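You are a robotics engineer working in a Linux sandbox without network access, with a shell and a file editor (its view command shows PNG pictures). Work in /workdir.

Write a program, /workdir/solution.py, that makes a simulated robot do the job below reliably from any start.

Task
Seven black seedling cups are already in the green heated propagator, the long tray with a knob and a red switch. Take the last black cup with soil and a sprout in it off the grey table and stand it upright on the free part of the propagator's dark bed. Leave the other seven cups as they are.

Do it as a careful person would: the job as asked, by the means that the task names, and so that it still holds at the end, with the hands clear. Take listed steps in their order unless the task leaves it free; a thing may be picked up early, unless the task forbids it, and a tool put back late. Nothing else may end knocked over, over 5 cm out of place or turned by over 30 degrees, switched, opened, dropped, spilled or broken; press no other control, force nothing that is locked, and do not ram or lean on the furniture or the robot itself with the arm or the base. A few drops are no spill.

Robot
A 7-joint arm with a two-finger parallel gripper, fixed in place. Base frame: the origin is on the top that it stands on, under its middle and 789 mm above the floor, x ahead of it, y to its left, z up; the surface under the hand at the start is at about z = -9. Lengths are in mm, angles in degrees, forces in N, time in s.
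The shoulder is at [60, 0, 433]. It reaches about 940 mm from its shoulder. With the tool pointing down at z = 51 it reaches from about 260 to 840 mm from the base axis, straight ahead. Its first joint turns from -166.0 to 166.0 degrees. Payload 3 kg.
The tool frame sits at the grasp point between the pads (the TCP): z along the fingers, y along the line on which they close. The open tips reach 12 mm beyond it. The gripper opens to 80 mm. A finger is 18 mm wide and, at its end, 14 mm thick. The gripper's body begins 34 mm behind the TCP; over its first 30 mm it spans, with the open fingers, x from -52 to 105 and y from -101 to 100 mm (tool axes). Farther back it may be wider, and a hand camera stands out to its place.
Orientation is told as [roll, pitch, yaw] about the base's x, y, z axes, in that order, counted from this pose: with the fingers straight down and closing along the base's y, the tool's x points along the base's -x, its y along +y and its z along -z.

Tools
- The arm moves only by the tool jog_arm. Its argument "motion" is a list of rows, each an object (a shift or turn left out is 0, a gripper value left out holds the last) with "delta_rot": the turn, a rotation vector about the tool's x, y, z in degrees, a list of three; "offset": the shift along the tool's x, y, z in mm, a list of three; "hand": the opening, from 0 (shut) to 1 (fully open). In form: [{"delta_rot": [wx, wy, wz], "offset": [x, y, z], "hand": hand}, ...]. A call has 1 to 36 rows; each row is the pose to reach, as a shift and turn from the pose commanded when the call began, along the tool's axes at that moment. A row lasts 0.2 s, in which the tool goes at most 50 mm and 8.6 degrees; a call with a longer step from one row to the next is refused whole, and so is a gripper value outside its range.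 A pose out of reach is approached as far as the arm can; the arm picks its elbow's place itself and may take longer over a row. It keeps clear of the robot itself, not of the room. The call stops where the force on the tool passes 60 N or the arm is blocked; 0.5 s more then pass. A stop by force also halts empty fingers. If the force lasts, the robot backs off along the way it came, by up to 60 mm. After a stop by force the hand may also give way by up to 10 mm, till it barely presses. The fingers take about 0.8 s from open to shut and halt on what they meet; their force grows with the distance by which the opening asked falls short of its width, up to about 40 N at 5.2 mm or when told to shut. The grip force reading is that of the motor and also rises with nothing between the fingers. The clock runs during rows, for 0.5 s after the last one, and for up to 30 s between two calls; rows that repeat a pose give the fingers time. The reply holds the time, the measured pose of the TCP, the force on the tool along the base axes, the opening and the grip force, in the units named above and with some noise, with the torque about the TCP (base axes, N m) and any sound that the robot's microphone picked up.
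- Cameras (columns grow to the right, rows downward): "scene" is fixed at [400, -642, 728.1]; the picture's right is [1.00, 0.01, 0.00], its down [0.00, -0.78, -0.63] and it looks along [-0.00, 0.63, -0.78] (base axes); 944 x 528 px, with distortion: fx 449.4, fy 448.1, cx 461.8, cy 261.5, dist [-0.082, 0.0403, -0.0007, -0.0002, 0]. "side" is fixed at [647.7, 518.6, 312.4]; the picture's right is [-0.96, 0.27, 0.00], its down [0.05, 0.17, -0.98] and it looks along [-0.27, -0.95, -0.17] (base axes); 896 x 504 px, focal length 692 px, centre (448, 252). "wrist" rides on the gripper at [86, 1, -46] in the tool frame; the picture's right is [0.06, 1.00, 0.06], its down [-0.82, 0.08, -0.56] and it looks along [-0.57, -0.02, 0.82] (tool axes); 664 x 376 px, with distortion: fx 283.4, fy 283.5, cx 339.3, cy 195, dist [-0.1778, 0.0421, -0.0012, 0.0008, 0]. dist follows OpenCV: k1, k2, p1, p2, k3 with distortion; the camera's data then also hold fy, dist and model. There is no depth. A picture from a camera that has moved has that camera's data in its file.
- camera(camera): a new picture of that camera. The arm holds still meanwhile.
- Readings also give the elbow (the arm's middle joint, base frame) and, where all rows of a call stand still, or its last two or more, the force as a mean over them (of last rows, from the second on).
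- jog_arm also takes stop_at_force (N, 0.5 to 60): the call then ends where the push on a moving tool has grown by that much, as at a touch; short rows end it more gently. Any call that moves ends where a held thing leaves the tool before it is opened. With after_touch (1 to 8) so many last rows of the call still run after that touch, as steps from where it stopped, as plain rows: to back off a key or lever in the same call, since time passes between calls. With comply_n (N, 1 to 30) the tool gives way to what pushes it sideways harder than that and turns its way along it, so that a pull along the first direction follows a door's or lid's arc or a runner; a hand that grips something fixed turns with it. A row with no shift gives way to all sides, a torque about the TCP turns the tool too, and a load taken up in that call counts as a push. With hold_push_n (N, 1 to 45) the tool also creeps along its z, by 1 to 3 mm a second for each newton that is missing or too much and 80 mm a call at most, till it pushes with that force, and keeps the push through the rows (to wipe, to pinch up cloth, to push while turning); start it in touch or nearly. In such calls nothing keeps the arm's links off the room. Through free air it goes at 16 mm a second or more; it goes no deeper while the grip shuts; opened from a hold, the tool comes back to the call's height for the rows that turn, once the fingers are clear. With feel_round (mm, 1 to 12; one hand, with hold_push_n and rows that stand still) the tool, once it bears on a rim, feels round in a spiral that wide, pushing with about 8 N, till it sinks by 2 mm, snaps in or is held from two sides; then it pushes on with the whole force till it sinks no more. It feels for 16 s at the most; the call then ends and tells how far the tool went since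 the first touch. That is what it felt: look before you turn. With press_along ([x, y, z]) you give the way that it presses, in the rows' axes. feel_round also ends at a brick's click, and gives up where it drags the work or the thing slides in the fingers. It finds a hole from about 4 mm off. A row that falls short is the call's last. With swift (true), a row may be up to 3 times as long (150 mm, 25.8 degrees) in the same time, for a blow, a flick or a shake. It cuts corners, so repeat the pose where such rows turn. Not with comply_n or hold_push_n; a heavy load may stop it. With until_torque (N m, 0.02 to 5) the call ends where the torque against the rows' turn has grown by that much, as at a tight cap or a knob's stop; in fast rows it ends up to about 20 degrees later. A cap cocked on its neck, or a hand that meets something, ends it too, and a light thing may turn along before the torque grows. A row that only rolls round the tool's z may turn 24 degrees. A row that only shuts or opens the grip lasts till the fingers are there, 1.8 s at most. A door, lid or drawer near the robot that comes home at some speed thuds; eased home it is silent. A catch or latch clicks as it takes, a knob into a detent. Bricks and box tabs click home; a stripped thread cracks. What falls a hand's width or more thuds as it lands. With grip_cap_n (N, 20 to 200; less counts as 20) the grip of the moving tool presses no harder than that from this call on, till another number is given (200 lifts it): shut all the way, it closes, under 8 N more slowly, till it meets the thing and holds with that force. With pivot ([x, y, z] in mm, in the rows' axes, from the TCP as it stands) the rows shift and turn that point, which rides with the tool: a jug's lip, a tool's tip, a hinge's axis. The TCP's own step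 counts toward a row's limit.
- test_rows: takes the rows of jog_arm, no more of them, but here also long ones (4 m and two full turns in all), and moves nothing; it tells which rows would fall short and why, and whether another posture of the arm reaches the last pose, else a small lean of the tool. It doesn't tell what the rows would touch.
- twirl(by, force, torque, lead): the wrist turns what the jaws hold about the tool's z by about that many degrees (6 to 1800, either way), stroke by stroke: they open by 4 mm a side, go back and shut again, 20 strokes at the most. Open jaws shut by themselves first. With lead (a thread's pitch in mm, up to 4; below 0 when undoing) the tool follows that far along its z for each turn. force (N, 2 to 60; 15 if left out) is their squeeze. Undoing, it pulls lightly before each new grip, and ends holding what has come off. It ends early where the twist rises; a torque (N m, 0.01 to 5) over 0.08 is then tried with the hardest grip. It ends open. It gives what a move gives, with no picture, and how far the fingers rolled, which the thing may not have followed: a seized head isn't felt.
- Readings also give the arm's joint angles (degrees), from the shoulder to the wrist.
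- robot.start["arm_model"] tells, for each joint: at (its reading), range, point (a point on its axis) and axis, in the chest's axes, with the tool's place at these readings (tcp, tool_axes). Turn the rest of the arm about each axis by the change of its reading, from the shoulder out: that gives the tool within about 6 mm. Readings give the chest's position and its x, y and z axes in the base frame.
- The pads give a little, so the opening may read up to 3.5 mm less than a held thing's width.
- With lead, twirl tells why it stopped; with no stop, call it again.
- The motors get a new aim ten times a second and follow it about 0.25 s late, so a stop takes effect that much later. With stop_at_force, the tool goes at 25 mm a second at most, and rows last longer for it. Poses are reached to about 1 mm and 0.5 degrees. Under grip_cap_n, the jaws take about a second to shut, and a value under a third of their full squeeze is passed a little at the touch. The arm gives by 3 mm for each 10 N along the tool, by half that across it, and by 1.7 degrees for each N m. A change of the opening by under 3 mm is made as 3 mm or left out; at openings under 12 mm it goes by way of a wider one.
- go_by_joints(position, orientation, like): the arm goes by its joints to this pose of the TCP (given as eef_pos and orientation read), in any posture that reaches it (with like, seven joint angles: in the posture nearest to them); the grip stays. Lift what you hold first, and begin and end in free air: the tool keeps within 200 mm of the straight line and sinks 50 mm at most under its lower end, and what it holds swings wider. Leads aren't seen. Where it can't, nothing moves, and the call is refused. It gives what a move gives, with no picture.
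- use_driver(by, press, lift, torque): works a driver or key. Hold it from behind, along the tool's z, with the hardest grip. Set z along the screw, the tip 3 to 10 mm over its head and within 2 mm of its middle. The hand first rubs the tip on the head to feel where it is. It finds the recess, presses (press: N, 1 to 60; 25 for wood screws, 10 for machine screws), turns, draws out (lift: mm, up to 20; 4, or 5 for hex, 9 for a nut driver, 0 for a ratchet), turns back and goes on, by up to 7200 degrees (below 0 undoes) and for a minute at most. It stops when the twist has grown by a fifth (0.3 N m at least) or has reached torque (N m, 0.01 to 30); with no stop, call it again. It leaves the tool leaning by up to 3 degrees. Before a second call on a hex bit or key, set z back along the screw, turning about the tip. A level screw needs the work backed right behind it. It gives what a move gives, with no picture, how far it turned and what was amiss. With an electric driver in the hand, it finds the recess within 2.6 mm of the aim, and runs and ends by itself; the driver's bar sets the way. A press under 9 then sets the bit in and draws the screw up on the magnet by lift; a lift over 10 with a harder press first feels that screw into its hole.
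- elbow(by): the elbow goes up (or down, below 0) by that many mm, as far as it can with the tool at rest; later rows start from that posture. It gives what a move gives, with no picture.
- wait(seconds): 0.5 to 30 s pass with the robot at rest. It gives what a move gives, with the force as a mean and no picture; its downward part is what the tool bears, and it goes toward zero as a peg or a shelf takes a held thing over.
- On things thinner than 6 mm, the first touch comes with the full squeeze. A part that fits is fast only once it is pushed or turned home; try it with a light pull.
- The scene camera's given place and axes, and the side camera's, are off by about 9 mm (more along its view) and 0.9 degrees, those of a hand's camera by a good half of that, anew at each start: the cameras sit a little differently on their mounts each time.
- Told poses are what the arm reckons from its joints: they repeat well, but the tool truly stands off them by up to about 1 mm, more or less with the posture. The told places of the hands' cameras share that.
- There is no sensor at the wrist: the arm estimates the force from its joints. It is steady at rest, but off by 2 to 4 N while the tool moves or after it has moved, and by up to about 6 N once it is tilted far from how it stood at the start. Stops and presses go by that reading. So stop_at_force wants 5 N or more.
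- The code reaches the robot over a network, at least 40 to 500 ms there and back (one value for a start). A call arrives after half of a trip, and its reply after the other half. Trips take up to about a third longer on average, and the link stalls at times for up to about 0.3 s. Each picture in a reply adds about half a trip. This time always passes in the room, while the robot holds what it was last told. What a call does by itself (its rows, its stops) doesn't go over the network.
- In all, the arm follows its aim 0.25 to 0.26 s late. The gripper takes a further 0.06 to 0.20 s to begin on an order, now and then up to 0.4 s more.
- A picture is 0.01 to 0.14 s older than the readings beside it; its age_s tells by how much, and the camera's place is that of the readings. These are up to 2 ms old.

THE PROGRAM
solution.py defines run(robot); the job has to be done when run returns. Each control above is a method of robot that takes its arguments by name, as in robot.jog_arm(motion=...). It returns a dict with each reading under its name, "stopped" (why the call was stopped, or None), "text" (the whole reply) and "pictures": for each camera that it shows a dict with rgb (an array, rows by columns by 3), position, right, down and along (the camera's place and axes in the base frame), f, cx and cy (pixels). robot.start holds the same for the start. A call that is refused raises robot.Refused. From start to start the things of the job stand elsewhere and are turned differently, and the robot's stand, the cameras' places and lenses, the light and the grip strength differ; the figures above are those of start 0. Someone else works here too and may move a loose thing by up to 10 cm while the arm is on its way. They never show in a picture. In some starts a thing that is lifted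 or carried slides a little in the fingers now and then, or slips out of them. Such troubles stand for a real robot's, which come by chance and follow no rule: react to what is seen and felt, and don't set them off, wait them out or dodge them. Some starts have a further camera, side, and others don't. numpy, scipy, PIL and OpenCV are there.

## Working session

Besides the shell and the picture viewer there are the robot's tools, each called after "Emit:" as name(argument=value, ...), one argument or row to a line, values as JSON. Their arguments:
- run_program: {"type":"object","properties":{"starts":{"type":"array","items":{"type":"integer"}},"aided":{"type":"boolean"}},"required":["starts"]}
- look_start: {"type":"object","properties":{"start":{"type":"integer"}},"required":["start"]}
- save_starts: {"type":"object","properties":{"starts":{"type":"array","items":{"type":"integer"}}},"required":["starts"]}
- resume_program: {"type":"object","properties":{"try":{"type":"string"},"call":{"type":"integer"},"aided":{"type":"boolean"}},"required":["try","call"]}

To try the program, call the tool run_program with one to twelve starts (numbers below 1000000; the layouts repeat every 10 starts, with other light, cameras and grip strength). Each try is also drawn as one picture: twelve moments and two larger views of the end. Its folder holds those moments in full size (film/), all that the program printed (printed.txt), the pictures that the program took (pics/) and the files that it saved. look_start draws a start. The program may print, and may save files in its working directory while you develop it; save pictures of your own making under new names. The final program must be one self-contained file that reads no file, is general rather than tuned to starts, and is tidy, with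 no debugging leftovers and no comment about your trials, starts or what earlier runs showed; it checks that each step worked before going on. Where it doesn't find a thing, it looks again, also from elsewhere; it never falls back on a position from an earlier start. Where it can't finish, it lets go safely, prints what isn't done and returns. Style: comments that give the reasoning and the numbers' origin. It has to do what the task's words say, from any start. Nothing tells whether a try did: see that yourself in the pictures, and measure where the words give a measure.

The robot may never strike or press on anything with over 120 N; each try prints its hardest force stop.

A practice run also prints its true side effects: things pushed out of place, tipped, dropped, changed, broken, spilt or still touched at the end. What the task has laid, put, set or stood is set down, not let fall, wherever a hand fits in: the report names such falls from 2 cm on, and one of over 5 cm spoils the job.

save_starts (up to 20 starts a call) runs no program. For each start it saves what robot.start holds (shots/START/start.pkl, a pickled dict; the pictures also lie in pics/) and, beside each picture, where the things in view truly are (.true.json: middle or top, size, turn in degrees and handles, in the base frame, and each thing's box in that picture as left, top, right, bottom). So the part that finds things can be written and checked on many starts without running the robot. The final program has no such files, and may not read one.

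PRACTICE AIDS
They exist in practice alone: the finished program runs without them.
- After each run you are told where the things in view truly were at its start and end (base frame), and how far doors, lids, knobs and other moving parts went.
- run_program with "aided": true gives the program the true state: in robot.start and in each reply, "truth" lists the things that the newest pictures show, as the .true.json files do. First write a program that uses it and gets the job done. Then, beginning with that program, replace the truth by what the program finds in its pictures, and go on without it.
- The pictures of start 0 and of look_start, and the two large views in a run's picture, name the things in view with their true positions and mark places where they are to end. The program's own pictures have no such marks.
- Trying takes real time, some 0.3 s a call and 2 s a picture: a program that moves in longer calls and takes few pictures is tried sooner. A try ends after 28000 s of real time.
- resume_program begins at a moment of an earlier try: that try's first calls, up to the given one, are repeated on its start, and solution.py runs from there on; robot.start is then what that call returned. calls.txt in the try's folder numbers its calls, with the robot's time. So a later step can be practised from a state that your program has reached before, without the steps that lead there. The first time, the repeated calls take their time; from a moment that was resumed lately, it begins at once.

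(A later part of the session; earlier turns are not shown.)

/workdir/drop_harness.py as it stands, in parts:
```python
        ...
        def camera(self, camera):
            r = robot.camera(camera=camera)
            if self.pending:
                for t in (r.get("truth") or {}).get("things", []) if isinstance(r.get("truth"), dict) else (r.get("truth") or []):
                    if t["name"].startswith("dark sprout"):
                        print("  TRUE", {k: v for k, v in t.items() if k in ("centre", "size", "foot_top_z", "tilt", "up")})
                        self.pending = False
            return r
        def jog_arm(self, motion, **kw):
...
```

Emit:
run_program(
  starts=[140,142,144,146],
  aided=true,
)

```text
start 140: the program ran to its end; ended at 161 s after 75 calls; force stops 0; side effects: none; picture: runs/019_start140/film.png
truly, at the start (base frame, mm): dark sprout seedling cup middle [19.0, -311.0, 5.0], turned -16.0 degrees; propagator bed top [605.0, -358.0, 13.0], turned 175.0 degrees; seed packet middle [145.0, -347.0, -5.0], its own corners [[203.0, -320.0, -7.0], [126.0, -284.0, -7.0], [88.0, -373.0, -4.0], [160.0, -414.0, -3.0]], 100% lying open; thermostat dial middle [407.0, -328.0, 48.0], turned to 0.0 degrees (shut 0.0, open 270.0); lab beaker middle [274.0, -621.0, 38.0], turned -92.0 degrees; propagator switch middle [413.0, -266.0, 44.0], turned to -12.0 degrees (shut -12.0, open 12.0); lettuce drawer middle [54.0, -641.0, 84.0], slid to 0.0 (shut 0.0, open 83.0); radish drawer middle [137.0, -693.0, 84.0], slid to 0.0 (shut 0.0, open 83.0); desk fan vanes middle [429.0, -676.0, 182.0], turned to 0.0 degrees (shut 0.0, open 180.0); seed chest middle [135.0, -696.0, 59.0], turned 148.0 degrees; basil drawer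 middle [54.0, -641.0, 19.0], slid to 0.0 (shut 0.0, open 83.0); leek drawer middle [137.0, -693.0, 19.0], slid to 0.0 (shut 0.0, open 83.0); cabbage drawer middle [219.0, -745.0, 84.0], slid to 0.0 (shut 0.0, open 83.0); desk fan speed dial middle [425.0, -667.0, 38.0], turned to 0.0 degrees (shut 0.0, open 120.0); heated propagator middle [566.0, -355.0, 18.0], turned 175.0 degrees; kale drawer middle [219.0, -745.0, 19.0], slid to 0.0 (shut 0.0, open 83.0)
truly, at the end (base frame, mm): dark sprout seedling cup middle [531.0, -335.0, 27.0], turned -151.0 degrees; propagator bed top [605.0, -358.0, 13.0], turned 175.0 degrees; thermostat dial middle [407.0, -328.0, 48.0], turned to 0.0 degrees (shut 0.0, open 270.0); propagator switch middle [413.0, -266.0, 44.0], turned to -12.0 degrees (shut -12.0, open 12.0); heated propagator middle [566.0, -355.0, 18.0], turned 175.0 degrees; seedling cup middle [615.0, -359.0, 27.0], turned 175.0 degrees; seedling cup middle [575.0, -411.0, 27.0], turned 175.0 degrees; seedling cup middle [650.0, -307.0, 27.0], turned 175.0 degrees; seedling cup middle [640.0, -416.0, 27.0], turned 175.0 degrees; seedling cup middle [680.0, -365.0, 27.0], turned 175.0 degrees; seedling cup middle [715.0, -313.0, 27.0], turned 175.0 degrees; seedling cup middle [705.0, -422.0, 27.0], turned 175.0 degrees; desk fan vanes middle [429.0, -676.0, 182.0], turned to 0.0 degrees (shut 0.0, open 180.0); grow lamp switch middle [907.0, -490.0, 277.0], turned to -12.0 degrees (shut -12.0, open 12.0)
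truly, parts that move: thermostat dial turns from 0 (shut) to 270 (open) degrees: 0 at the start, 0 to 0 on the way, 0 at the end; propagator switch turns from -12 (shut) to 12 (open) degrees: -12 at the start, -12 to -12 on the way, -12 at the end; lettuce drawer slides from 0 (shut) to 83 (open) mm: 0 at the start, 0 to 0 on the way, 0 at the end; radish drawer slides from 0 (shut) to 83 (open) mm: 0 at the start, 0 to 0 on the way, 0 at the end; desk fan vanes turns from 0 (shut) to 180 (open) degrees: 0 at the start, 0 to 0 on the way, 0 at the end; basil drawer slides from 0 (shut) to 83 (open) mm: 0 at the start, 0 to 0 on the way, 0 at the end; leek drawer slides from 0 (shut) to 83 (open) mm: 0 at the start, 0 to 0 on the way, 0 at the end; cabbage drawer slides from 0 (shut) to 83 (open) mm: 0 at the start, 0 to 0 on the way, 0 at the end
tri 0.66 1.4
cup [  18.7 -312.2    4.7] 0.99 0 0
centred 37 0.06 [-0.09  1.41]
58.3 10.1 [-91.  39.  -3. 147.  13.  14.  -9.]
TRAY belief [ 540. -425.  160.    1.  -10.] true [ 607. -358.  175.    1.  -10.]
down False -0.4 577 [ 78. -18.]
TRAY after [ 605. -360.  175.    1.  -10.]
end 8 [[ 531. -335.   41.]]
tri 0.54 1.4
cup [ 529.6 -334.5   27.2] 0.939 195 1306
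centred 36 0.73 [ 0.45 -0.61]
55.9 11.8 [ -68.   56.   21.  110.  -94.    6. -125.]
down False 1.2 577 [ 78. -18.]
TRAY after [ 606. -360.  175.    1.  -10.]
end 8 [[ 530. -335.   41.]]
The cup stands on the propagator's bed.

start 142: the program ran to its end; ended at 184 s after 114 calls; force stops 0; side effects: none; picture: runs/019_start142/film.png
truly, at the start (base frame, mm): dark sprout seedling cup middle [306.0, 119.0, 12.0], turned 74.0 degrees; propagator bed top [780.0, 514.0, 20.0], turned -128.0 degrees; propagator switch middle [598.0, 404.0, 51.0], turned to -12.0 degrees (shut -12.0, open 12.0); thermostat dial middle [647.0, 365.0, 55.0], turned to 0.0 degrees (shut 0.0, open 270.0); seed packet middle [519.0, 135.0, 2.0], its own corners [[528.0, 199.0, 0.0], [457.0, 154.0, 0.0], [510.0, 74.0, 3.0], [584.0, 111.0, 4.0]], 100% lying open; jar lid middle [705.0, 118.0, 92.0], turned 51.0 degrees; bean seed jar middle [705.0, 118.0, 47.0], turned 51.0 degrees; heated propagator middle [756.0, 483.0, 25.0], turned -128.0 degrees
truly, at the end (base frame, mm): dark sprout seedling cup middle [717.0, 454.0, 34.0], turned -97.0 degrees; propagator bed top [780.0, 514.0, 20.0], turned -128.0 degrees
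truly, parts that move: propagator switch turns from -12 (shut) to 12 (open) degrees: -12 at the start, -12 to -12 on the way, -12 at the end; thermostat dial turns from 0 (shut) to 270 (open) degrees: 0 at the start, 0 to 0 on the way, 0 at the end; desk fan vanes turns from 0 (shut) to 180 (open) degrees: 0 at the start, 0 to 0 on the way, 0 at the end; tweezer arm turns from 0 (shut) to 8 (open) degrees: -0 at the start, -0 to -0 on the way, -0 at the end; propagator pointer turns from -125 (shut) to 125 (open) degrees: 0 at the start, 0 to 0 on the way, 0 at the end; desk fan speed dial turns from 0 (shut) to 120 (open) degrees: 0 at the start, 0 to 0 on the way, 0 at the end; grow lamp switch turns from -12 (shut) to 12 (open) degrees: -12 at the start, -12 to -12 on the way, -12 at the end; lettuce drawer slides from 0 (shut) to 83 (open) mm: 0 at the start, 0 to 0 on the way, 0 at the end
tri 1.0 1.8
cup [307.9 118.9  12.8] 0.987 0 0
centred 53 0.15 [-1.79  0.37]
57.9 17.1 [ 26.  36.   0. 152.   0.  17.  -0.]
TRAY belief [688. 527. 238.   1.  -1.] true [782. 515. 232.   1.  -1.]
down False -0.2 798 [ 86. -12.]
TRAY after [781. 512. 231.   1.  -1.]
end 8 [[716. 453.  50.]]
tri 1.25 1.3
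tri 1.95 1.3
tri 1.69 1.3
Not done: the cup isn't known to stand on the propagator's bed, as no upright cup with soil was found on the table.

start 144: the program ran to its end; ended at 140 s after 75 calls; force stops 0; side effects: cup broken; picture: runs/019_start144/film.png
truly, at the start (base frame, mm): dark sprout seedling cup middle [97.0, -315.0, 12.0], turned -8.0 degrees; propagator bed top [196.0, 471.0, 20.0], turned -87.0 degrees; desk fan vanes middle [536.0, 341.0, 188.0], turned to 0.0 degrees (shut 0.0, open 180.0); desk fan speed dial middle [527.0, 336.0, 45.0], turned to 0.0 degrees (shut 0.0, open 120.0); desk fan middle [581.0, 368.0, 141.0], turned -59.0 degrees; thermostat dial middle [194.0, 271.0, 55.0], turned to 0.0 degrees (shut 0.0, open 270.0); seedling cup middle [252.0, 449.0, 34.0], turned -87.0 degrees; heated propagator middle [198.0, 431.0, 25.0], turned -87.0 degrees; cabbage drawer middle [642.0, 192.0, 91.0], slid to 0.0 (shut 0.0, open 83.0); propagator switch middle [132.0, 267.0, 51.0], turned to -12.0 degrees (shut -12.0, open 12.0); seedling cup middle [249.0, 514.0, 34.0], turned -87.0 degrees; seedling cup middle [195.0, 481.0, 34.0], turned -87.0 degrees; kale drawer middle [642.0, 192.0, 26.0], slid to 0.0 (shut 0.0, open 83.0); radish drawer middle [647.0, 94.0, 91.0], slid to 0.0 (shut 0.0, open 83.0); seedling cup middle [245.0, 579.0, 34.0], turned -87.0 degrees; seedling cup middle [192.0, 546.0, 34.0], turned -87.0 degrees
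truly, at the end (base frame, mm): dark sprout seedling cup middle [187.0, 389.0, 34.0], turned 133.0 degrees; propagator bed top [196.0, 471.0, 20.0], turned -87.0 degrees; seedling cup middle [195.0, 481.0, 34.0], turned -87.0 degrees; seedling cup middle [252.0, 449.0, 34.0], turned -87.0 degrees; thermostat dial middle [194.0, 271.0, 55.0], turned to 0.0 degrees (shut 0.0, open 270.0); heated propagator middle [198.0, 431.0, 25.0], turned -87.0 degrees; seedling cup middle [139.0, 508.0, 34.0], turned -87.0 degrees; propagator switch middle [132.0, 267.0, 51.0], turned to -12.0 degrees (shut -12.0, open 12.0); seedling cup middle [249.0, 514.0, 34.0], turned -87.0 degrees; propagator pointer middle [275.0, 275.0, 47.0], turned to 0.0 degrees (shut -125.0, open 125.0); seedling cup middle [192.0, 546.0, 34.0], turned -87.0 degrees; seedling cup middle [135.0, 573.0, 34.0], turned -87.0 degrees; seedling cup middle [245.0, 579.0, 34.0], turned -87.0 degrees; desk fan vanes middle [536.0, 341.0, 188.0], turned to 0.0 degrees (shut 0.0, open 180.0); grow lamp switch middle [284.0, 789.0, 284.0], turned to -12.0 degrees (shut -12.0, open 12.0); heated propagator plug middle [113.0, 805.0, 168.0], turned 3.0 degrees
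truly, parts that move: desk fan vanes turns from 0 (shut) to 180 (open) degrees: 0 at the start, 0 to 0 on the way, 0 at the end; desk fan speed dial turns from 0 (shut) to 120 (open) degrees: 0 at the start, 0 to 0 on the way, 0 at the end; thermostat dial turns from 0 (shut) to 270 (open) degrees: 0 at the start, 0 to 0 on the way, 0 at the end; cabbage drawer slides from 0 (shut) to 83 (open) mm: 0 at the start, 0 to 0 on the way, 0 at the end; propagator switch turns from -12 (shut) to 12 (open) degrees: -12 at the start, -12 to -12 on the way, -12 at the end; kale drawer slides from 0 (shut) to 83 (open) mm: 0 at the start, 0 to 0 on the way, 0 at the end; radish drawer slides from 0 (shut) to 83 (open) mm: 0 at the start, 0 to 0 on the way, 0 at the end; grow lamp switch turns from -12 (shut) to 12 (open) degrees: -12 at the start, -12 to -12 on the way, -12 at the end
tri 0.38 2.0
cup [  97.8 -315.2   12.2] 1.002 0 0
centred 39 0.18 [-0.08  0.44]
57.6 12.9 [-87.  37.   2. 148.  -8.  16.   6.]
TRAY belief [192. 567. 285.   1.  -2.] true [197. 473. 273.   1.  -2.]
down False 0.1 405 [ 84. -14.]
TRAY after [196. 469. 273.   1.  -2.]
end 8 [[186. 383.  49.]]
tri 0.86 1.5
cup [186.7 383.7  36.1] 0.927 15 1220
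centred 39 0.39 [-1.25 -0.44]
54.0 15.9 [ 64.  37.   6. 135. -20.  29.   2.]
down False 2.2 406 [ 84. -14.]
TRAY after [196. 471. 273.   1.  -2.]
end 8 [[188. 388.  49.]]
The cup stands on the propagator's bed.

start 146: the program ran to its end; ended at 207 s after 116 calls; force stops 0; side effects: none; picture: runs/019_start146/film.png
truly, at the start (base frame, mm): dark sprout seedling cup middle [331.0, 150.0, 11.0], turned 26.0 degrees; propagator bed top [856.0, 477.0, 18.0], turned -135.0 degrees; jar lid middle [249.0, 274.0, 90.0], turned 104.0 degrees; bean seed jar middle [249.0, 274.0, 45.0], turned 104.0 degrees; seed packet middle [553.0, 130.0, 0.0], its own corners [[570.0, 192.0, -2.0], [493.0, 156.0, -2.0], [537.0, 70.0, 2.0], [615.0, 99.0, 2.0]], 100% lying open; propagator switch middle [662.0, 388.0, 50.0], turned to -12.0 degrees (shut -12.0, open 12.0); thermostat dial middle [707.0, 344.0, 53.0], turned to 0.0 degrees (shut 0.0, open 270.0)
truly, at the end (base frame, mm): dark sprout seedling cup middle [773.0, 425.0, 33.0], turned -137.0 degrees; propagator bed top [856.0, 477.0, 18.0], turned -135.0 degrees
truly, parts that move: propagator switch turns from -12 (shut) to 12 (open) degrees: -12 at the start, -12 to -12 on the way, -12 at the end; thermostat dial turns from 0 (shut) to 270 (open) degrees: 0 at the start, 0 to 0 on the way, 0 at the end; desk fan vanes turns from 0 (shut) to 180 (open) degrees: 0 at the start, 0 to 0 on the way, 0 at the end; tweezer arm turns from 0 (shut) to 8 (open) degrees: -0 at the start, -0 to -0 on the way, -0 at the end; desk fan speed dial turns from 0 (shut) to 120 (open) degrees: 0 at the start, 0 to 0 on the way, 0 at the end; propagator pointer turns from -125 (shut) to 125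 (open) degrees: 0 at the start, 0 to 0 on the way, 0 at the end; grow lamp switch turns from -12 (shut) to 12 (open) degrees: -12 at the start, -12 to -12 on the way, -12 at the end; lettuce drawer slides from 0 (shut) to 83 (open) mm: 0 at the start, 0 to 0 on the way, 0 at the end
tri 0.61 1.7
cup [330.3 148.6  10.8] 0.991 -15 0
centred 53 0.56 [-0.91  0.62]
58.8 17.4 [ 30.  38.  -1. 144.  18.  26.  -3.]
TRAY belief [772. 523. 239.   1.  -3.] true [855. 477. 225.   1.  -3.]
down False -0.3 830 [ 94. -22.]
TRAY after [855. 476. 225.   1.  -3.]
end 8 [[771. 424.  48.]]
tri 1.78 1.6
tri 2.43 1.6
tri 2.13 1.7
Not done: the cup isn't known to stand on the propagator's bed, as no upright cup with soil was found on the table.
```

```bash
cd /workdir && cat runs/019_start144/calls.txt | cut -c1-220 | sed -n 15,80p; ls runs/019_start144 runs/019_start144/pics; cat runs/019_start144/printed.txt | tail -3
```

```text
15 27.2 s camera
16 30.4 s jog_arm
17 30.4 s camera
18 33.5 s jog_arm
19 33.6 s camera
20 34.4 s test_rows
21 34.5 s test_rows
22 37.5 s jog_arm
23 42.6 s jog_arm
24 42.7 s camera
25 44.9 s jog_arm
26 47.1 s jog_arm
27 48.9 s jog_arm
28 49.0 s test_rows
29 51.1 s jog_arm
30 56.6 s jog_arm
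31 57.7 s jog_arm
32 57.8 s camera
33 59.0 s test_rows
34 59.9 s jog_arm
35 64.8 s jog_arm
36 69.7 s jog_arm
37 71.0 s jog_arm
38 73.8 s jog_arm
39 75.1 s jog_arm
40 76.6 s jog_arm
41 80.4 s jog_arm
42 84.3 s go_by_joints
43 84.3 s camera
44 85.8 s jog_arm
45 90.0 s jog_arm
46 90.0 s camera
47 91.7 s jog_arm
48 91.7 s camera
49 95.0 s jog_arm
50 95.0 s camera
51 98.0 s jog_arm
52 98.1 s camera
53 101.2 s jog_arm
54 101.3 s camera
55 101.6 s test_rows
56 101.8 s test_rows
57 104.2 s jog_arm
58 108.4 s jog_arm
59 108.4 s camera
60 110.7 s jog_arm
61 113.1 s jog_arm
62 114.8 s jog_arm
63 116.8 s jog_arm
64 117.9 s jog_arm
65 118.0 s camera
66 118.4 s test_rows
67 119.3 s jog_arm
68 124.1 s jog_arm
69 128.6 s jog_arm
70 129.9 s jog_arm
71 132.7 s jog_arm
72 134.2 s jog_arm
73 135.8 s jog_arm
74 139.5 s jog_arm
75 139.6 s camera
runs/019_start144:
calls.txt
film
film.png
pics
printed.txt
solution.py

runs/019_start144/pics:
000_scene.json
000_scene.png
000_side.json
000_side.png
000_wrist.json
000_wrist.png
006_wrist.json
006_wrist.png
007_scene.json
007_scene.png
008_side.json
008_side.png
012_wrist.json
012_wrist.png
016_wrist.json
016_wrist.png
019_wrist.json
019_wrist.png
021_wrist.json
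021_wrist.png
024_wrist.json
024_wrist.png
030_wrist.json
030_wrist.png
040_wrist.json
040_wrist.png
055_wrist.json
055_wrist.png
059_wrist.json
059_wrist.png
061_wrist.json
061_wrist.png
063_wrist.json
063_wrist.png
066_wrist.json
066_wrist.png
069_wrist.json
069_wrist.png
075_wrist.json
075_wrist.png
082_wrist.json
082_wrist.png
094_wrist.json
094_wrist.png
TRAY after [196. 471. 273.   1.  -2.]
end 8 [[188. 388.  49.]]
The cup stands on the propagator's bed.
```

View /workdir/runs/019_start144/film.png

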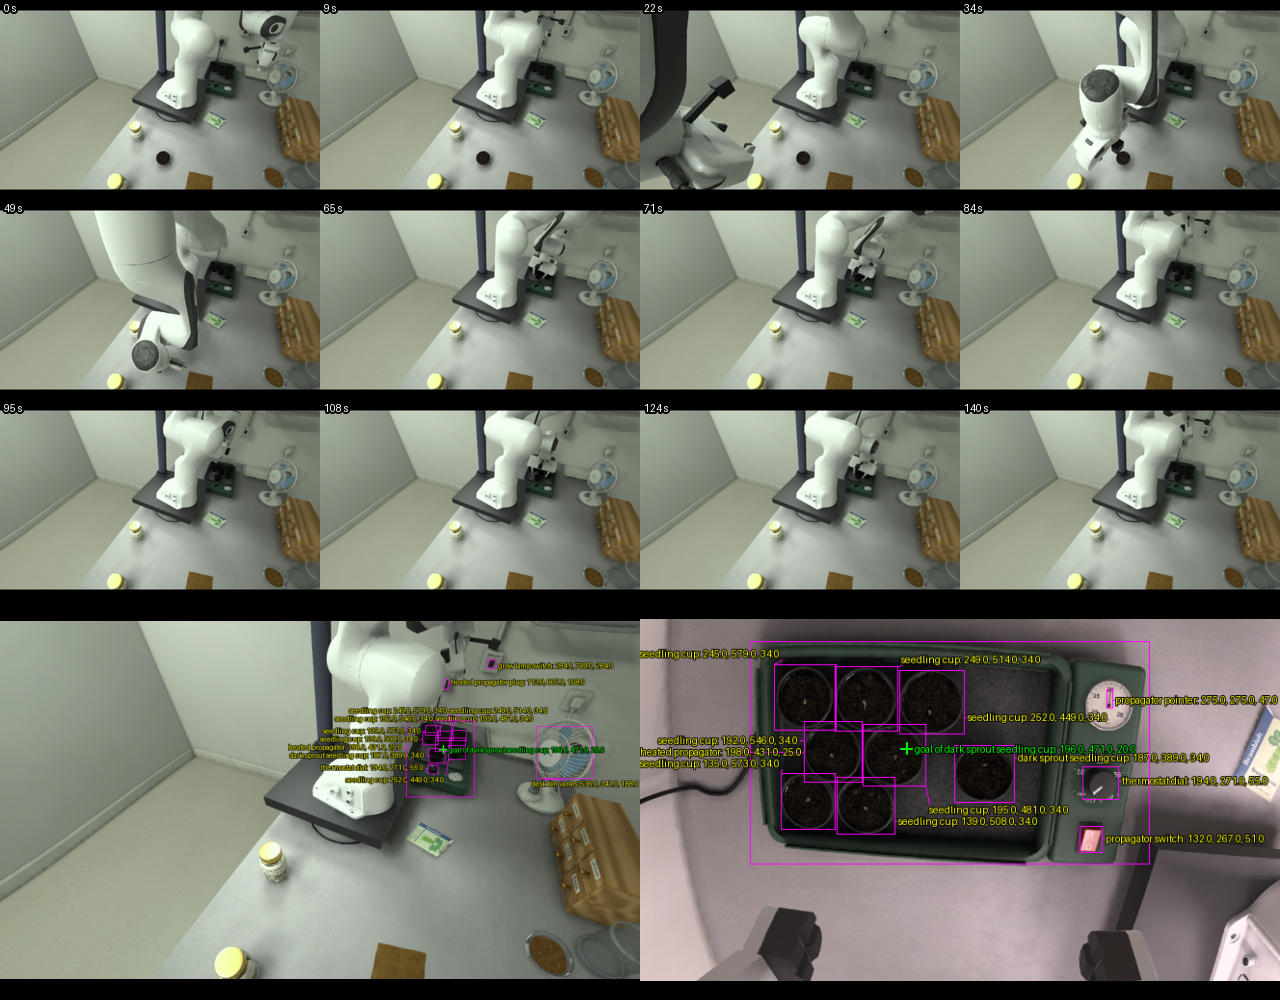

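```bash
cd /workdir && cat > solution.py <<'EOF'
def run(robot):
    def op(w):
        r = robot.jog_arm(motion=[{"hand": w/80}]*3, grip_cap_n=20)
        return r
    for w in (61, 60, 59, 58, 57, 56, 55, 54, 53, 52, 51, 50, 56, 58, 60):
        op(66)
        r = op(w)
        extra = {k: v for k, v in r.items() if k not in ("pictures","text","truth","time","eef_pos","orientation","ft_force","ft_torque","joint angles","elbow","chest position","chest axes")}
        print(w, extra)
    print(r["text"][:600])
    op(80)
    r = robot.camera(camera="wrist")
    print([t for t in r["truth"] if t["name"].startswith("dark")])
EOF
```

```text
(no output)
```

Emit:
resume_program(
  try="019_start144",
  call=25,
  aided=true,
)

```text
start 144: the program ran to its end; ended at 100 s after 32 calls; force stops 0; side effects: cup broken; the hand isn't clear of cup; picture: runs/020_start144/film.png
truly, at the start (base frame, mm): dark sprout seedling cup middle [97.0, -315.0, 12.0], turned -8.0 degrees; propagator bed top [196.0, 471.0, 20.0], turned -87.0 degrees; desk fan vanes middle [536.0, 341.0, 188.0], turned to 0.0 degrees (shut 0.0, open 180.0); desk fan speed dial middle [527.0, 336.0, 45.0], turned to 0.0 degrees (shut 0.0, open 120.0); desk fan middle [581.0, 368.0, 141.0], turned -59.0 degrees; thermostat dial middle [194.0, 271.0, 55.0], turned to 0.0 degrees (shut 0.0, open 270.0); seedling cup middle [252.0, 449.0, 34.0], turned -87.0 degrees; heated propagator middle [198.0, 431.0, 25.0], turned -87.0 degrees; cabbage drawer middle [642.0, 192.0, 91.0], slid to 0.0 (shut 0.0, open 83.0); propagator switch middle [132.0, 267.0, 51.0], turned to -12.0 degrees (shut -12.0, open 12.0); seedling cup middle [249.0, 514.0, 34.0], turned -87.0 degrees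; seedling cup middle [195.0, 481.0, 34.0], turned -87.0 degrees; kale drawer middle [642.0, 192.0, 26.0], slid to 0.0 (shut 0.0, open 83.0); radish drawer middle [647.0, 94.0, 91.0], slid to 0.0 (shut 0.0, open 83.0); seedling cup middle [245.0, 579.0, 34.0], turned -87.0 degrees; seedling cup middle [192.0, 546.0, 34.0], turned -87.0 degrees
truly, at the end (base frame, mm): dark sprout seedling cup middle [97.0, -316.0, 12.0], turned -10.0 degrees; propagator bed top [196.0, 471.0, 20.0], turned -87.0 degrees; bean seed jar middle [-73.0, -266.0, 47.0], turned 35.0 degrees; damp paper towel middle [278.0, -359.0, -2.0], its own corners [[217.0, -308.0, -2.0], [238.0, -434.0, -1.0], [338.0, -414.0, -1.0], [317.0, -285.0, -2.0]], 100% lying open; jar lid middle [-73.0, -266.0, 92.0], turned 35.0 degrees; pea seed jar middle [2.0, -487.0, 47.0], turned 18.0 degrees; portion cup middle [174.0, -505.0, 12.0], turned -132.0 degrees; jar lid middle [2.0, -487.0, 92.0], turned 18.0 degrees; portion cup middle [256.0, -561.0, 12.0], turned 57.0 degrees; portion cup middle [169.0, -599.0, 12.0], turned -48.0 degrees; soil tub middle [366.0, -551.0, 35.0], turned -78.0 degrees; seed packet middle [250.0, 14.0, 1.0], its own corners [[215.0, 67.0, -1.0], [191.0, -14.0, 0.0], [283.0, -39.0, 3.0], [315.0, 38.0, 3.0]], 100% lying open; portion cup middle [202.0, -684.0, 12.0], turned -32.0 degrees; tweezers middle [484.0, -346.0, 2.0], turned 99.0 degrees; tweezer arm middle [494.0, -336.0, 2.0], turned to -0.0 degrees (shut 0.0, open 8.0); sprouts plant label middle [528.0, -313.0, -2.0], turned -89.0 degrees
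truly, parts that move: desk fan vanes turns from 0 (shut) to 180 (open) degrees: 0 at the start, 0 to 0 on the way, 0 at the end; desk fan speed dial turns from 0 (shut) to 120 (open) degrees: 0 at the start, 0 to 0 on the way, 0 at the end; thermostat dial turns from 0 (shut) to 270 (open) degrees: 0 at the start, 0 to 0 on the way, 0 at the end; cabbage drawer slides from 0 (shut) to 83 (open) mm: 0 at the start, 0 to 0 on the way, 0 at the end; propagator switch turns from -12 (shut) to 12 (open) degrees: -12 at the start, -12 to -12 on the way, -12 at the end; kale drawer slides from 0 (shut) to 83 (open) mm: 0 at the start, 0 to 0 on the way, 0 at the end; radish drawer slides from 0 (shut) to 83 (open) mm: 0 at the start, 0 to 0 on the way, 0 at the end; grow lamp switch turns from -12 (shut) to 12 (open) degrees: -12 at the start, -12 to -12 on the way, -12 at the end
d': 'stopped in row 3: the held thing left the tool; the commanded pose is now the measured one', 'mean force': [0.48, 0.38, 0.53], 'grip_width': 56.6, 'grip_force': 0.1, "joints allow a turn about the tool's z of": [160.0, -260.0], 'heard': 'crack', 'stopped in row 3': 'the held thing left the tool; the commanded pose is now the measured one'}
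56 {'stopped': None, 'mean force': [0.4, 0.55, -0.06], 'grip_width': 55.3, 'grip_force': 1.0, "joints allow a turn about the tool's z of": [160.0, -260.0]}
55 {'stopped': None, 'mean force': [0.38, 0.54, -0.08], 'grip_width': 55.3, 'grip_force': 1.5, "joints allow a turn about the tool's z of": [160.0, -260.0]}
54 {'stopped': None, 'mean force': [0.35, 0.54, 0.01], 'grip_width': 54.5, 'grip_force': 4.0, "joints allow a turn about the tool's z of": [160.0, -260.0]}
53 {'stopped': None, 'mean force': [0.37, 0.56, 0.12], 'grip_width': 54.0, 'grip_force': 6.0, "joints allow a turn about the tool's z of": [160.0, -260.0]}
52 {'stopped': None, 'mean force': [1.29, 1.14, 2.0], 'grip_width': 53.2, 'grip_force': 9.9, "joints allow a turn about the tool's z of": [160.0, -260.0]}
51 {'stopped': None, 'mean force': [1.35, 1.0, 2.06], 'grip_width': 52.6, 'grip_force': 12.5, "joints allow a turn about the tool's z of": [160.0, -260.0]}
50 {'stopped': None, 'mean force': [1.48, 0.69, 0.41], 'grip_width': 51.9, 'grip_force': 17.1, "joints allow a turn about the tool's z of": [160.0, -260.0]}
56 {'stopped': None, 'mean force': [1.49, 0.65, 0.16], 'grip_width': 56.2, 'grip_force': 0.0, "joints allow a turn about the tool's z of": [160.0, -260.0]}
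58 {'stopped': None, 'mean force': [1.49, 0.7, 0.17], 'grip_width': 58.3, 'grip_force': 0.0, "joints allow a turn about the tool's z of": [160.0, -260.0]}
60 {'stopped': None, 'mean force': [1.48, 0.69, 0.19], 'grip_width': 59.3, 'grip_force': 0.1, "joints allow a turn about the tool's z of": [160.0, -260.0]}
time: 98.1
eef_pos: [97.6, -315.8, 21.9]
orientation: [-0.2, 20.1, -83.1]
ft_force: [1.5, 0.6, 0.3]
mean force: [1.48, 0.69, 0.19]
ft_torque: [-0.07, 0.23, -0.08]
grip_width: 59.3
grip_force: 0.1
joint angles: [-86.9, 37.0, 1.9, 147.7, -7.6, 15.6, 5.6]
elbow: [77.1, -254.8, 636.0]
joints allow a turn about the tool's z of: [160.0, -260.0]
chest position: [-0.1, -0.1, 433.0]
chest axes: [[1.0, 0.0, 0.0], [0.0, 1.0, 0.0], [0.0, 0.0, 1.0]]
[{'name': 'dark sprout seedling cup', 'centre': [97.0, -316.0, 12.0], 'size': [62.0, 62.0, 29.0], 'yaw': -10.0, 'tilt': 0, 'foot_top_z': [-2.0, 27.0]}]
```

```bash
cd /workdir && cut -c1-260 runs/020_start144/printed.txt | head -8; grep -l broken runs/*/printed.txt; grep -h -E "^5[0-9]\.[0-9] [0-9]+\.[0-9] " runs/*/printed.txt | cut -c1-10 | tr '\n' ';'
```

```text
61 {'stopped': None, 'mean force': [0.46, 0.18, 0.33], 'grip_width': 61.4, 'grip_force': 0.6, "joints allow a turn about the tool's z of": [160.0, -260.0]}
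60 {'stopped': 'stopped in row 3: the held thing left the tool; the commanded pose is now the measured one', 'mean force': [0.42, 0.17, 0.4], 'grip_width': 60.0, 'grip_force': 3.3, "joints allow a turn about the tool's z of": [160.0, -260.0], 'stopped in row 3
59 {'stopped': 'stopped in row 3: the held thing left the tool; the commanded pose is now the measured one', 'mean force': [0.43, 0.1, 0.41], 'grip_width': 59.1, 'grip_force': 7.0, "joints allow a turn about the tool's z of": [160.0, -260.0], 'stopped in row 3
58 {'stopped': 'stopped in row 3: the held thing left the tool; the commanded pose is now the measured one', 'mean force': [0.44, 0.1, 0.5], 'grip_width': 58.9, 'grip_force': 5.6, "joints allow a turn about the tool's z of": [160.0, -260.0], 'stopped in row 3'
57 {'stopped': 'stopped in row 3: the held thing left the tool; the commanded pose is now the measured one', 'mean force': [0.48, 0.38, 0.53], 'grip_width': 56.6, 'grip_force': 0.1, "joints allow a turn about the tool's z of": [160.0, -260.0], 'heard': 'crack'
56 {'stopped': None, 'mean force': [0.4, 0.55, -0.06], 'grip_width': 55.3, 'grip_force': 1.0, "joints allow a turn about the tool's z of": [160.0, -260.0]}
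55 {'stopped': None, 'mean force': [0.38, 0.54, -0.08], 'grip_width': 55.3, 'grip_force': 1.5, "joints allow a turn about the tool's z of": [160.0, -260.0]}
54 {'stopped': None, 'mean force': [0.35, 0.54, 0.01], 'grip_width': 54.5, 'grip_force': 4.0, "joints allow a turn about the tool's z of": [160.0, -260.0]}
58.3 17.4 ;57.2 12.8 ;58.9 9.8 [;57.5 13.9 ;57.8 17.0 ;58.5 16.6 ;58.9 10.4 ;58.2 16.0 ;58.5 10.5 ;58.5 17.3 ;58.1 12.4 ;58.1 13.1 ;58.1 16.5 ;58.1 15.0 ;58.3 18.3 ;58.1 12.8 ;57.7 16.2 ;59.0 10.3 ;58.3 16.9 ;58.3 10.7 ;58.7 9.0 [;58.5 11.1 ;57.6 10.9 ;57.9 9.5 [;57.9 10.3 ;57.0 12.5 ;57.0 12.5 ;57.8 14.8 ;57.9 14.5 ;58.8 11.1 ;57.0 13.6 ;58.1 11.7 ;58.6 17.5 ;58.8 9.7 [;58.5 9.4 [;58.7 11.3 ;58.8 16.5 ;57.8 10.1 ;58.9 16.5 ;58.3 17.0 ;58.3 10.1 ;55.9 11.8 ;57.9 17.1 ;57.6 12.9 ;54.0 15.9 ;58.8 17.4 ;
```

```bash
cd /workdir && cat > solution.py <<'EOF'
def run(robot):
    def op(w):
        r = robot.jog_arm(motion=[{"hand": w/80}]*3, grip_cap_n=20)
        if r["stopped"] or r.get("heard"): print("  !", w, r["stopped"] and r["stopped"][:40], r.get("heard"))
        return r
    out = []
    for i in range(14):
        op(80); op(66.1)
        r = op(56.1)
        out.append((r["grip_width"], r["grip_force"]))
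        if r.get("heard"): break
    print(out)
    if not r.get("heard"):
        op(80); op(66)
        for w in (62, 59, 56, 53, 50, 47):
            r = op(w); print(w, r["grip_width"], r["grip_force"])
            if r.get("heard"): break
    op(80)
EOF
```

```text
(no output)
```

Emit:
resume_program(
  try="019_start144",
  call=25,
)

```text
start 144: the program ran to its end; ended at 133 s after 51 calls; force stops 0; side effects: the hand isn't clear of cup; picture: runs/021_start144/film.png
truly, at the start (base frame, mm): dark sprout seedling cup middle [97.0, -315.0, 12.0], turned -8.0 degrees; propagator bed top [196.0, 471.0, 20.0], turned -87.0 degrees; desk fan vanes middle [536.0, 341.0, 188.0], turned to 0.0 degrees (shut 0.0, open 180.0); desk fan speed dial middle [527.0, 336.0, 45.0], turned to 0.0 degrees (shut 0.0, open 120.0); desk fan middle [581.0, 368.0, 141.0], turned -59.0 degrees; thermostat dial middle [194.0, 271.0, 55.0], turned to 0.0 degrees (shut 0.0, open 270.0); seedling cup middle [252.0, 449.0, 34.0], turned -87.0 degrees; heated propagator middle [198.0, 431.0, 25.0], turned -87.0 degrees; cabbage drawer middle [642.0, 192.0, 91.0], slid to 0.0 (shut 0.0, open 83.0); propagator switch middle [132.0, 267.0, 51.0], turned to -12.0 degrees (shut -12.0, open 12.0); seedling cup middle [249.0, 514.0, 34.0], turned -87.0 degrees; seedling cup middle [195.0, 481.0, 34.0], turned -87.0 degrees; kale drawer middle [642.0, 192.0, 26.0], slid to 0.0 (shut 0.0, open 83.0); radish drawer middle [647.0, 94.0, 91.0], slid to 0.0 (shut 0.0, open 83.0); seedling cup middle [245.0, 579.0, 34.0], turned -87.0 degrees; seedling cup middle [192.0, 546.0, 34.0], turned -87.0 degrees
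truly, at the end (base frame, mm): dark sprout seedling cup middle [97.0, -314.0, 12.0], turned -10.0 degrees; propagator bed top [196.0, 471.0, 20.0], turned -87.0 degrees; bean seed jar middle [-73.0, -266.0, 47.0], turned 35.0 degrees; damp paper towel middle [278.0, -359.0, -2.0], its own corners [[217.0, -308.0, -2.0], [238.0, -434.0, -1.0], [338.0, -414.0, -1.0], [317.0, -285.0, -2.0]], 100% lying open; jar lid middle [-73.0, -266.0, 92.0], turned 35.0 degrees; pea seed jar middle [2.0, -487.0, 47.0], turned 18.0 degrees; portion cup middle [174.0, -505.0, 12.0], turned -132.0 degrees; jar lid middle [2.0, -487.0, 92.0], turned 18.0 degrees; portion cup middle [169.0, -599.0, 12.0], turned -48.0 degrees; seed packet middle [250.0, 14.0, 1.0], its own corners [[215.0, 67.0, -1.0], [191.0, -14.0, 0.0], [283.0, -39.0, 3.0], [315.0, 38.0, 3.0]], 100% lying open; portion cup middle [202.0, -684.0, 12.0], turned -32.0 degrees; tweezers middle [484.0, -346.0, 2.0], turned 99.0 degrees; tweezer arm middle [494.0, -336.0, 2.0], turned to -0.0 degrees (shut 0.0, open 8.0); sprouts plant label middle [528.0, -313.0, -2.0], turned -89.0 degrees
truly, parts that move: desk fan vanes turns from 0 (shut) to 180 (open) degrees: 0 at the start, 0 to 0 on the way, 0 at the end; desk fan speed dial turns from 0 (shut) to 120 (open) degrees: 0 at the start, 0 to 0 on the way, 0 at the end; thermostat dial turns from 0 (shut) to 270 (open) degrees: 0 at the start, 0 to 0 on the way, 0 at the end; cabbage drawer slides from 0 (shut) to 83 (open) mm: 0 at the start, 0 to 0 on the way, 0 at the end; propagator switch turns from -12 (shut) to 12 (open) degrees: -12 at the start, -12 to -12 on the way, -12 at the end; kale drawer slides from 0 (shut) to 83 (open) mm: 0 at the start, 0 to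 0 on the way, 0 at the end; radish drawer slides from 0 (shut) to 83 (open) mm: 0 at the start, 0 to 0 on the way, 0 at the end; tweezer arm turns from 0 (shut) to 8 (open) degrees: -0 at the start, -0 to -0 on the way, -0 at the end
[(57.6, 13.3), (57.6, 10.1), (57.4, 10.3), (57.4, 11.2), (57.4, 10.5), (57.4, 10.5), (57.4, 10.2), (57.4, 10.4), (57.6, 9.5), (57.2, 11.7), (57.4, 10.8), (57.4, 10.7), (57.6, 9.4), (57.2, 11.6)]
62 61.9 0.0
  ! 59 stopped in row 3: the held thing left th None
59 58.3 5.6
56 57.2 12.1
53 55.9 16.8
50 54.7 17.3
47 54.5 17.3
```

```bash
cd /workdir && cat > solution.py <<'EOF'
def run(robot):
    def op(w, cap=20):
        r = robot.jog_arm(motion=[{"hand": w/80}]*3, grip_cap_n=cap)
        if r["stopped"] or r.get("heard"): print("  !", w, r["stopped"] and r["stopped"][:40], r.get("heard"))
        return r
    op(66)
    for w in (62, 59, 56, 53, 50, 47, 44, 41):
        r = op(w); print(w, r["grip_width"], r["grip_force"])
    for cap in (22, 24, 26, 28, 30, 33, 36, 40, 50):
        r = op(41, cap); print("cap", cap, r["grip_width"], r["grip_force"])
        if r.get("heard"): break
    op(80)
EOF
```

```text
(no output)
```

Emit:
resume_program(
  try="019_start144",
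  call=25,
)

```text
start 144: the program ran to its end; ended at 70 s after 19 calls; force stops 0; side effects: cup broken; the hand isn't clear of cup; picture: runs/022_start144/film.png
truly, at the start (base frame, mm): dark sprout seedling cup middle [97.0, -315.0, 12.0], turned -8.0 degrees; propagator bed top [196.0, 471.0, 20.0], turned -87.0 degrees; desk fan vanes middle [536.0, 341.0, 188.0], turned to 0.0 degrees (shut 0.0, open 180.0); desk fan speed dial middle [527.0, 336.0, 45.0], turned to 0.0 degrees (shut 0.0, open 120.0); desk fan middle [581.0, 368.0, 141.0], turned -59.0 degrees; thermostat dial middle [194.0, 271.0, 55.0], turned to 0.0 degrees (shut 0.0, open 270.0); seedling cup middle [252.0, 449.0, 34.0], turned -87.0 degrees; heated propagator middle [198.0, 431.0, 25.0], turned -87.0 degrees; cabbage drawer middle [642.0, 192.0, 91.0], slid to 0.0 (shut 0.0, open 83.0); propagator switch middle [132.0, 267.0, 51.0], turned to -12.0 degrees (shut -12.0, open 12.0); seedling cup middle [249.0, 514.0, 34.0], turned -87.0 degrees; seedling cup middle [195.0, 481.0, 34.0], turned -87.0 degrees; kale drawer middle [642.0, 192.0, 26.0], slid to 0.0 (shut 0.0, open 83.0); radish drawer middle [647.0, 94.0, 91.0], slid to 0.0 (shut 0.0, open 83.0); seedling cup middle [245.0, 579.0, 34.0], turned -87.0 degrees; seedling cup middle [192.0, 546.0, 34.0], turned -87.0 degrees
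truly, at the end (base frame, mm): dark sprout seedling cup middle [97.0, -316.0, 12.0], turned -10.0 degrees; propagator bed top [196.0, 471.0, 20.0], turned -87.0 degrees; bean seed jar middle [-73.0, -266.0, 47.0], turned 35.0 degrees; damp paper towel middle [278.0, -359.0, -2.0], its own corners [[217.0, -308.0, -2.0], [238.0, -434.0, -1.0], [338.0, -414.0, -1.0], [317.0, -285.0, -2.0]], 100% lying open; jar lid middle [-73.0, -266.0, 92.0], turned 35.0 degrees; pea seed jar middle [2.0, -487.0, 47.0], turned 18.0 degrees; portion cup middle [174.0, -505.0, 12.0], turned -132.0 degrees; jar lid middle [2.0, -487.0, 92.0], turned 18.0 degrees; portion cup middle [169.0, -599.0, 12.0], turned -48.0 degrees; seed packet middle [250.0, 14.0, 1.0], its own corners [[215.0, 67.0, -1.0], [191.0, -14.0, 0.0], [283.0, -39.0, 3.0], [315.0, 38.0, 3.0]], 100% lying open; portion cup middle [202.0, -684.0, 12.0], turned -32.0 degrees; tweezers middle [484.0, -346.0, 2.0], turned 99.0 degrees; tweezer arm middle [494.0, -336.0, 2.0], turned to -0.0 degrees (shut 0.0, open 8.0); sprouts plant label middle [528.0, -313.0, -2.0], turned -89.0 degrees
truly, parts that move: desk fan vanes turns from 0 (shut) to 180 (open) degrees: 0 at the start, 0 to 0 on the way, 0 at the end; desk fan speed dial turns from 0 (shut) to 120 (open) degrees: 0 at the start, 0 to 0 on the way, 0 at the end; thermostat dial turns from 0 (shut) to 270 (open) degrees: 0 at the start, 0 to 0 on the way, 0 at the end; cabbage drawer slides from 0 (shut) to 83 (open) mm: 0 at the start, 0 to 0 on the way, 0 at the end; propagator switch turns from -12 (shut) to 12 (open) degrees: -12 at the start, -12 to -12 on the way, -12 at the end; kale drawer slides from 0 (shut) to 83 (open) mm: 0 at the start, 0 to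 0 on the way, 0 at the end; radish drawer slides from 0 (shut) to 83 (open) mm: 0 at the start, 0 to 0 on the way, 0 at the end; tweezer arm turns from 0 (shut) to 8 (open) degrees: -0 at the start, -0 to -0 on the way, -0 at the end
62 62.3 0.1
  ! 59 stopped in row 3: the held thing left th crack
59 59.1 1.4
56 54.9 5.8
53 54.3 10.7
50 52.1 17.0
47 52.1 16.3
44 52.1 17.1
41 52.1 17.0
cap 22 50.7 19.6
cap 24 50.2 23.2
cap 26 50.0 22.9
cap 28 50.0 22.5
cap 30 49.6 23.8
cap 33 47.1 27.4
cap 36 43.5 21.6
cap 40 43.5 21.4
cap 50 43.5 21.5
```

```bash
cd /workdir && cat > solution.py <<'EOF'
import numpy as np
def run(robot):
    def op(w, cap=20):
        r = robot.jog_arm(motion=[{"hand": w/80}]*3, grip_cap_n=cap)
        if r["stopped"] or r.get("heard"): print("  !", w, r["stopped"] and r["stopped"][:40], r.get("heard"), r["grip_width"], r["grip_force"])
        return r
    for w, n in ((56, 30), (55, 15), (54, 15), (53, 15), (52, 15), (50, 15), (0, 15)):
        out = []
        for i in range(n):
            rs = [op(80), op(66), op(w)]
            out.append((rs[-1]["grip_width"], rs[-1]["grip_force"]))
            if any(r.get("heard") for r in rs): break
        print(w, len(out), np.min(out, 0), np.max(out, 0))
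        if any(r.get("heard") for r in rs): break
    op(80)
EOF
```

```text
(no output)
```

Emit:
resume_program(
  try="019_start144",
  call=25,
)

```text
start 144: the program ran to its end; ended at 133 s after 49 calls; force stops 0; side effects: cup broken; the hand isn't clear of cup; picture: runs/023_start144/film.png
truly, at the start (base frame, mm): dark sprout seedling cup middle [97.0, -315.0, 12.0], turned -8.0 degrees; propagator bed top [196.0, 471.0, 20.0], turned -87.0 degrees; desk fan vanes middle [536.0, 341.0, 188.0], turned to 0.0 degrees (shut 0.0, open 180.0); desk fan speed dial middle [527.0, 336.0, 45.0], turned to 0.0 degrees (shut 0.0, open 120.0); desk fan middle [581.0, 368.0, 141.0], turned -59.0 degrees; thermostat dial middle [194.0, 271.0, 55.0], turned to 0.0 degrees (shut 0.0, open 270.0); seedling cup middle [252.0, 449.0, 34.0], turned -87.0 degrees; heated propagator middle [198.0, 431.0, 25.0], turned -87.0 degrees; cabbage drawer middle [642.0, 192.0, 91.0], slid to 0.0 (shut 0.0, open 83.0); propagator switch middle [132.0, 267.0, 51.0], turned to -12.0 degrees (shut -12.0, open 12.0); seedling cup middle [249.0, 514.0, 34.0], turned -87.0 degrees; seedling cup middle [195.0, 481.0, 34.0], turned -87.0 degrees; kale drawer middle [642.0, 192.0, 26.0], slid to 0.0 (shut 0.0, open 83.0); radish drawer middle [647.0, 94.0, 91.0], slid to 0.0 (shut 0.0, open 83.0); seedling cup middle [245.0, 579.0, 34.0], turned -87.0 degrees; seedling cup middle [192.0, 546.0, 34.0], turned -87.0 degrees
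truly, at the end (base frame, mm): dark sprout seedling cup middle [98.0, -316.0, 12.0], turned -10.0 degrees; propagator bed top [196.0, 471.0, 20.0], turned -87.0 degrees; bean seed jar middle [-73.0, -266.0, 47.0], turned 35.0 degrees; damp paper towel middle [278.0, -359.0, -2.0], its own corners [[217.0, -308.0, -2.0], [238.0, -434.0, -1.0], [338.0, -414.0, -1.0], [317.0, -285.0, -2.0]], 100% lying open; jar lid middle [-73.0, -266.0, 92.0], turned 35.0 degrees; pea seed jar middle [2.0, -487.0, 47.0], turned 18.0 degrees; portion cup middle [174.0, -505.0, 12.0], turned -132.0 degrees; jar lid middle [2.0, -487.0, 92.0], turned 18.0 degrees; portion cup middle [169.0, -599.0, 12.0], turned -48.0 degrees; seed packet middle [250.0, 14.0, 1.0], its own corners [[215.0, 67.0, -1.0], [191.0, -14.0, 0.0], [283.0, -39.0, 3.0], [315.0, 38.0, 3.0]], 100% lying open; portion cup middle [202.0, -684.0, 12.0], turned -32.0 degrees; tweezers middle [484.0, -346.0, 2.0], turned 99.0 degrees; tweezer arm middle [494.0, -336.0, 2.0], turned to -0.0 degrees (shut 0.0, open 8.0); sprouts plant label middle [528.0, -313.0, -2.0], turned -89.0 degrees
truly, parts that move: desk fan vanes turns from 0 (shut) to 180 (open) degrees: 0 at the start, 0 to 0 on the way, 0 at the end; desk fan speed dial turns from 0 (shut) to 120 (open) degrees: 0 at the start, 0 to 0 on the way, 0 at the end; thermostat dial turns from 0 (shut) to 270 (open) degrees: 0 at the start, 0 to 0 on the way, 0 at the end; cabbage drawer slides from 0 (shut) to 83 (open) mm: 0 at the start, 0 to 0 on the way, 0 at the end; propagator switch turns from -12 (shut) to 12 (open) degrees: -12 at the start, -12 to -12 on the way, -12 at the end; kale drawer slides from 0 (shut) to 83 (open) mm: 0 at the start, 0 to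 0 on the way, 0 at the end; radish drawer slides from 0 (shut) to 83 (open) mm: 0 at the start, 0 to 0 on the way, 0 at the end; tweezer arm turns from 0 (shut) to 8 (open) degrees: -0 at the start, -0 to -0 on the way, -0 at the end
  ! 56 stopped in row 3: the held thing left th crack 55.7 0.0
56 16 [55.7  0. ] [57.6 13.3]
```

```bash
cd /workdir && cat > solution.py <<'EOF'
import numpy as np
def run(robot):
    def op(w, cap=200):
        r = robot.jog_arm(motion=[{"hand": w/80}]*3, grip_cap_n=cap)
        if r.get("heard"): print("  !", w, r["stopped"] and r["stopped"][:40], r.get("heard"), r["grip_width"], r["grip_force"])
        return r
    for w, n in ((61, 5), (60, 8), (59, 20), (58, 20), (57, 20), (56, 30)):
        out = []
        for i in range(n):
            rs = [op(66), op(w)]
            out.append("%.1f/%.0f%s" % (rs[-1]["grip_width"], rs[-1]["grip_force"], "S" if rs[-1]["stopped"] else ""))
            if any(r.get("heard") for r in rs): break
        print(w, len(out), *out)
        if any(r.get("heard") for r in rs): break
    op(80)
EOF
```

```text
(no output)
```

Emit:
resume_program(
  try="019_start144",
  call=25,
)

```text
start 144: the program ran to its end; ended at 97 s after 29 calls; force stops 0; side effects: cup broken; the hand isn't clear of cup; picture: runs/024_start144/film.png
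truly, at the start (base frame, mm): dark sprout seedling cup middle [97.0, -315.0, 12.0], turned -8.0 degrees; propagator bed top [196.0, 471.0, 20.0], turned -87.0 degrees; desk fan vanes middle [536.0, 341.0, 188.0], turned to 0.0 degrees (shut 0.0, open 180.0); desk fan speed dial middle [527.0, 336.0, 45.0], turned to 0.0 degrees (shut 0.0, open 120.0); desk fan middle [581.0, 368.0, 141.0], turned -59.0 degrees; thermostat dial middle [194.0, 271.0, 55.0], turned to 0.0 degrees (shut 0.0, open 270.0); seedling cup middle [252.0, 449.0, 34.0], turned -87.0 degrees; heated propagator middle [198.0, 431.0, 25.0], turned -87.0 degrees; cabbage drawer middle [642.0, 192.0, 91.0], slid to 0.0 (shut 0.0, open 83.0); propagator switch middle [132.0, 267.0, 51.0], turned to -12.0 degrees (shut -12.0, open 12.0); seedling cup middle [249.0, 514.0, 34.0], turned -87.0 degrees; seedling cup middle [195.0, 481.0, 34.0], turned -87.0 degrees; kale drawer middle [642.0, 192.0, 26.0], slid to 0.0 (shut 0.0, open 83.0); radish drawer middle [647.0, 94.0, 91.0], slid to 0.0 (shut 0.0, open 83.0); seedling cup middle [245.0, 579.0, 34.0], turned -87.0 degrees; seedling cup middle [192.0, 546.0, 34.0], turned -87.0 degrees
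truly, at the end (base frame, mm): dark sprout seedling cup middle [98.0, -316.0, 12.0], turned -10.0 degrees; propagator bed top [196.0, 471.0, 20.0], turned -87.0 degrees; bean seed jar middle [-73.0, -266.0, 47.0], turned 35.0 degrees; damp paper towel middle [278.0, -359.0, -2.0], its own corners [[217.0, -308.0, -2.0], [238.0, -434.0, -1.0], [338.0, -414.0, -1.0], [317.0, -285.0, -2.0]], 100% lying open; jar lid middle [-73.0, -266.0, 92.0], turned 35.0 degrees; pea seed jar middle [2.0, -487.0, 47.0], turned 18.0 degrees; portion cup middle [174.0, -505.0, 12.0], turned -132.0 degrees; jar lid middle [2.0, -487.0, 92.0], turned 18.0 degrees; portion cup middle [169.0, -599.0, 12.0], turned -48.0 degrees; seed packet middle [250.0, 14.0, 1.0], its own corners [[215.0, 67.0, -1.0], [191.0, -14.0, 0.0], [283.0, -39.0, 3.0], [315.0, 38.0, 3.0]], 100% lying open; portion cup middle [202.0, -684.0, 12.0], turned -32.0 degrees; tweezers middle [484.0, -346.0, 2.0], turned 99.0 degrees; tweezer arm middle [494.0, -336.0, 2.0], turned to -0.0 degrees (shut 0.0, open 8.0); sprouts plant label middle [528.0, -313.0, -2.0], turned -89.0 degrees
truly, parts that move: desk fan vanes turns from 0 (shut) to 180 (open) degrees: 0 at the start, 0 to 0 on the way, 0 at the end; desk fan speed dial turns from 0 (shut) to 120 (open) degrees: 0 at the start, 0 to 0 on the way, 0 at the end; thermostat dial turns from 0 (shut) to 270 (open) degrees: 0 at the start, 0 to 0 on the way, 0 at the end; cabbage drawer slides from 0 (shut) to 83 (open) mm: 0 at the start, 0 to 0 on the way, 0 at the end; propagator switch turns from -12 (shut) to 12 (open) degrees: -12 at the start, -12 to -12 on the way, -12 at the end; kale drawer slides from 0 (shut) to 83 (open) mm: 0 at the start, 0 to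 0 on the way, 0 at the end; radish drawer slides from 0 (shut) to 83 (open) mm: 0 at the start, 0 to 0 on the way, 0 at the end; tweezer arm turns from 0 (shut) to 8 (open) degrees: -0 at the start, -0 to -0 on the way, -0 at the end
61 5 61.2/1 61.2/0 61.4/1 61.4/0 61.4/0
60 8 59.5/5 59.3/6 59.5/6 59.5/6 59.3/6 59.5/6 59.3/6 59.3/6
  ! 59 stopped in row 3: the held thing left th crack 59.1 1.3
59 1 59.1/1S
```

```bash
cd /workdir && cat > solution.py <<'EOF'
import numpy as np
def run(robot):
    def op(w, cap=20):
        r = robot.jog_arm(motion=[{"hand": w/80}]*3, grip_cap_n=cap)
        if r.get("heard"): print("  !", w, r["stopped"] and r["stopped"][:40], r.get("heard"), r["grip_width"], r["grip_force"])
        return r
    out = []
    for i in range(60):
        rs = [op(66), op(0)]
        out.append("%.1f/%.0f%s" % (rs[-1]["grip_width"], rs[-1]["grip_force"], "S" if rs[-1]["stopped"] else ""))
        if any(r.get("heard") for r in rs): break
    print(len(out), *out[:10], *out[-3:])
    if len(out) == 60:
        for cap in (22, 24, 26, 28, 30, 33, 36, 40, 50):
            r = op(0, cap); print("cap", cap, r["grip_width"], r["grip_force"])
            if r.get("heard"): break
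    op(80)
EOF
```

```text
(no output)
```

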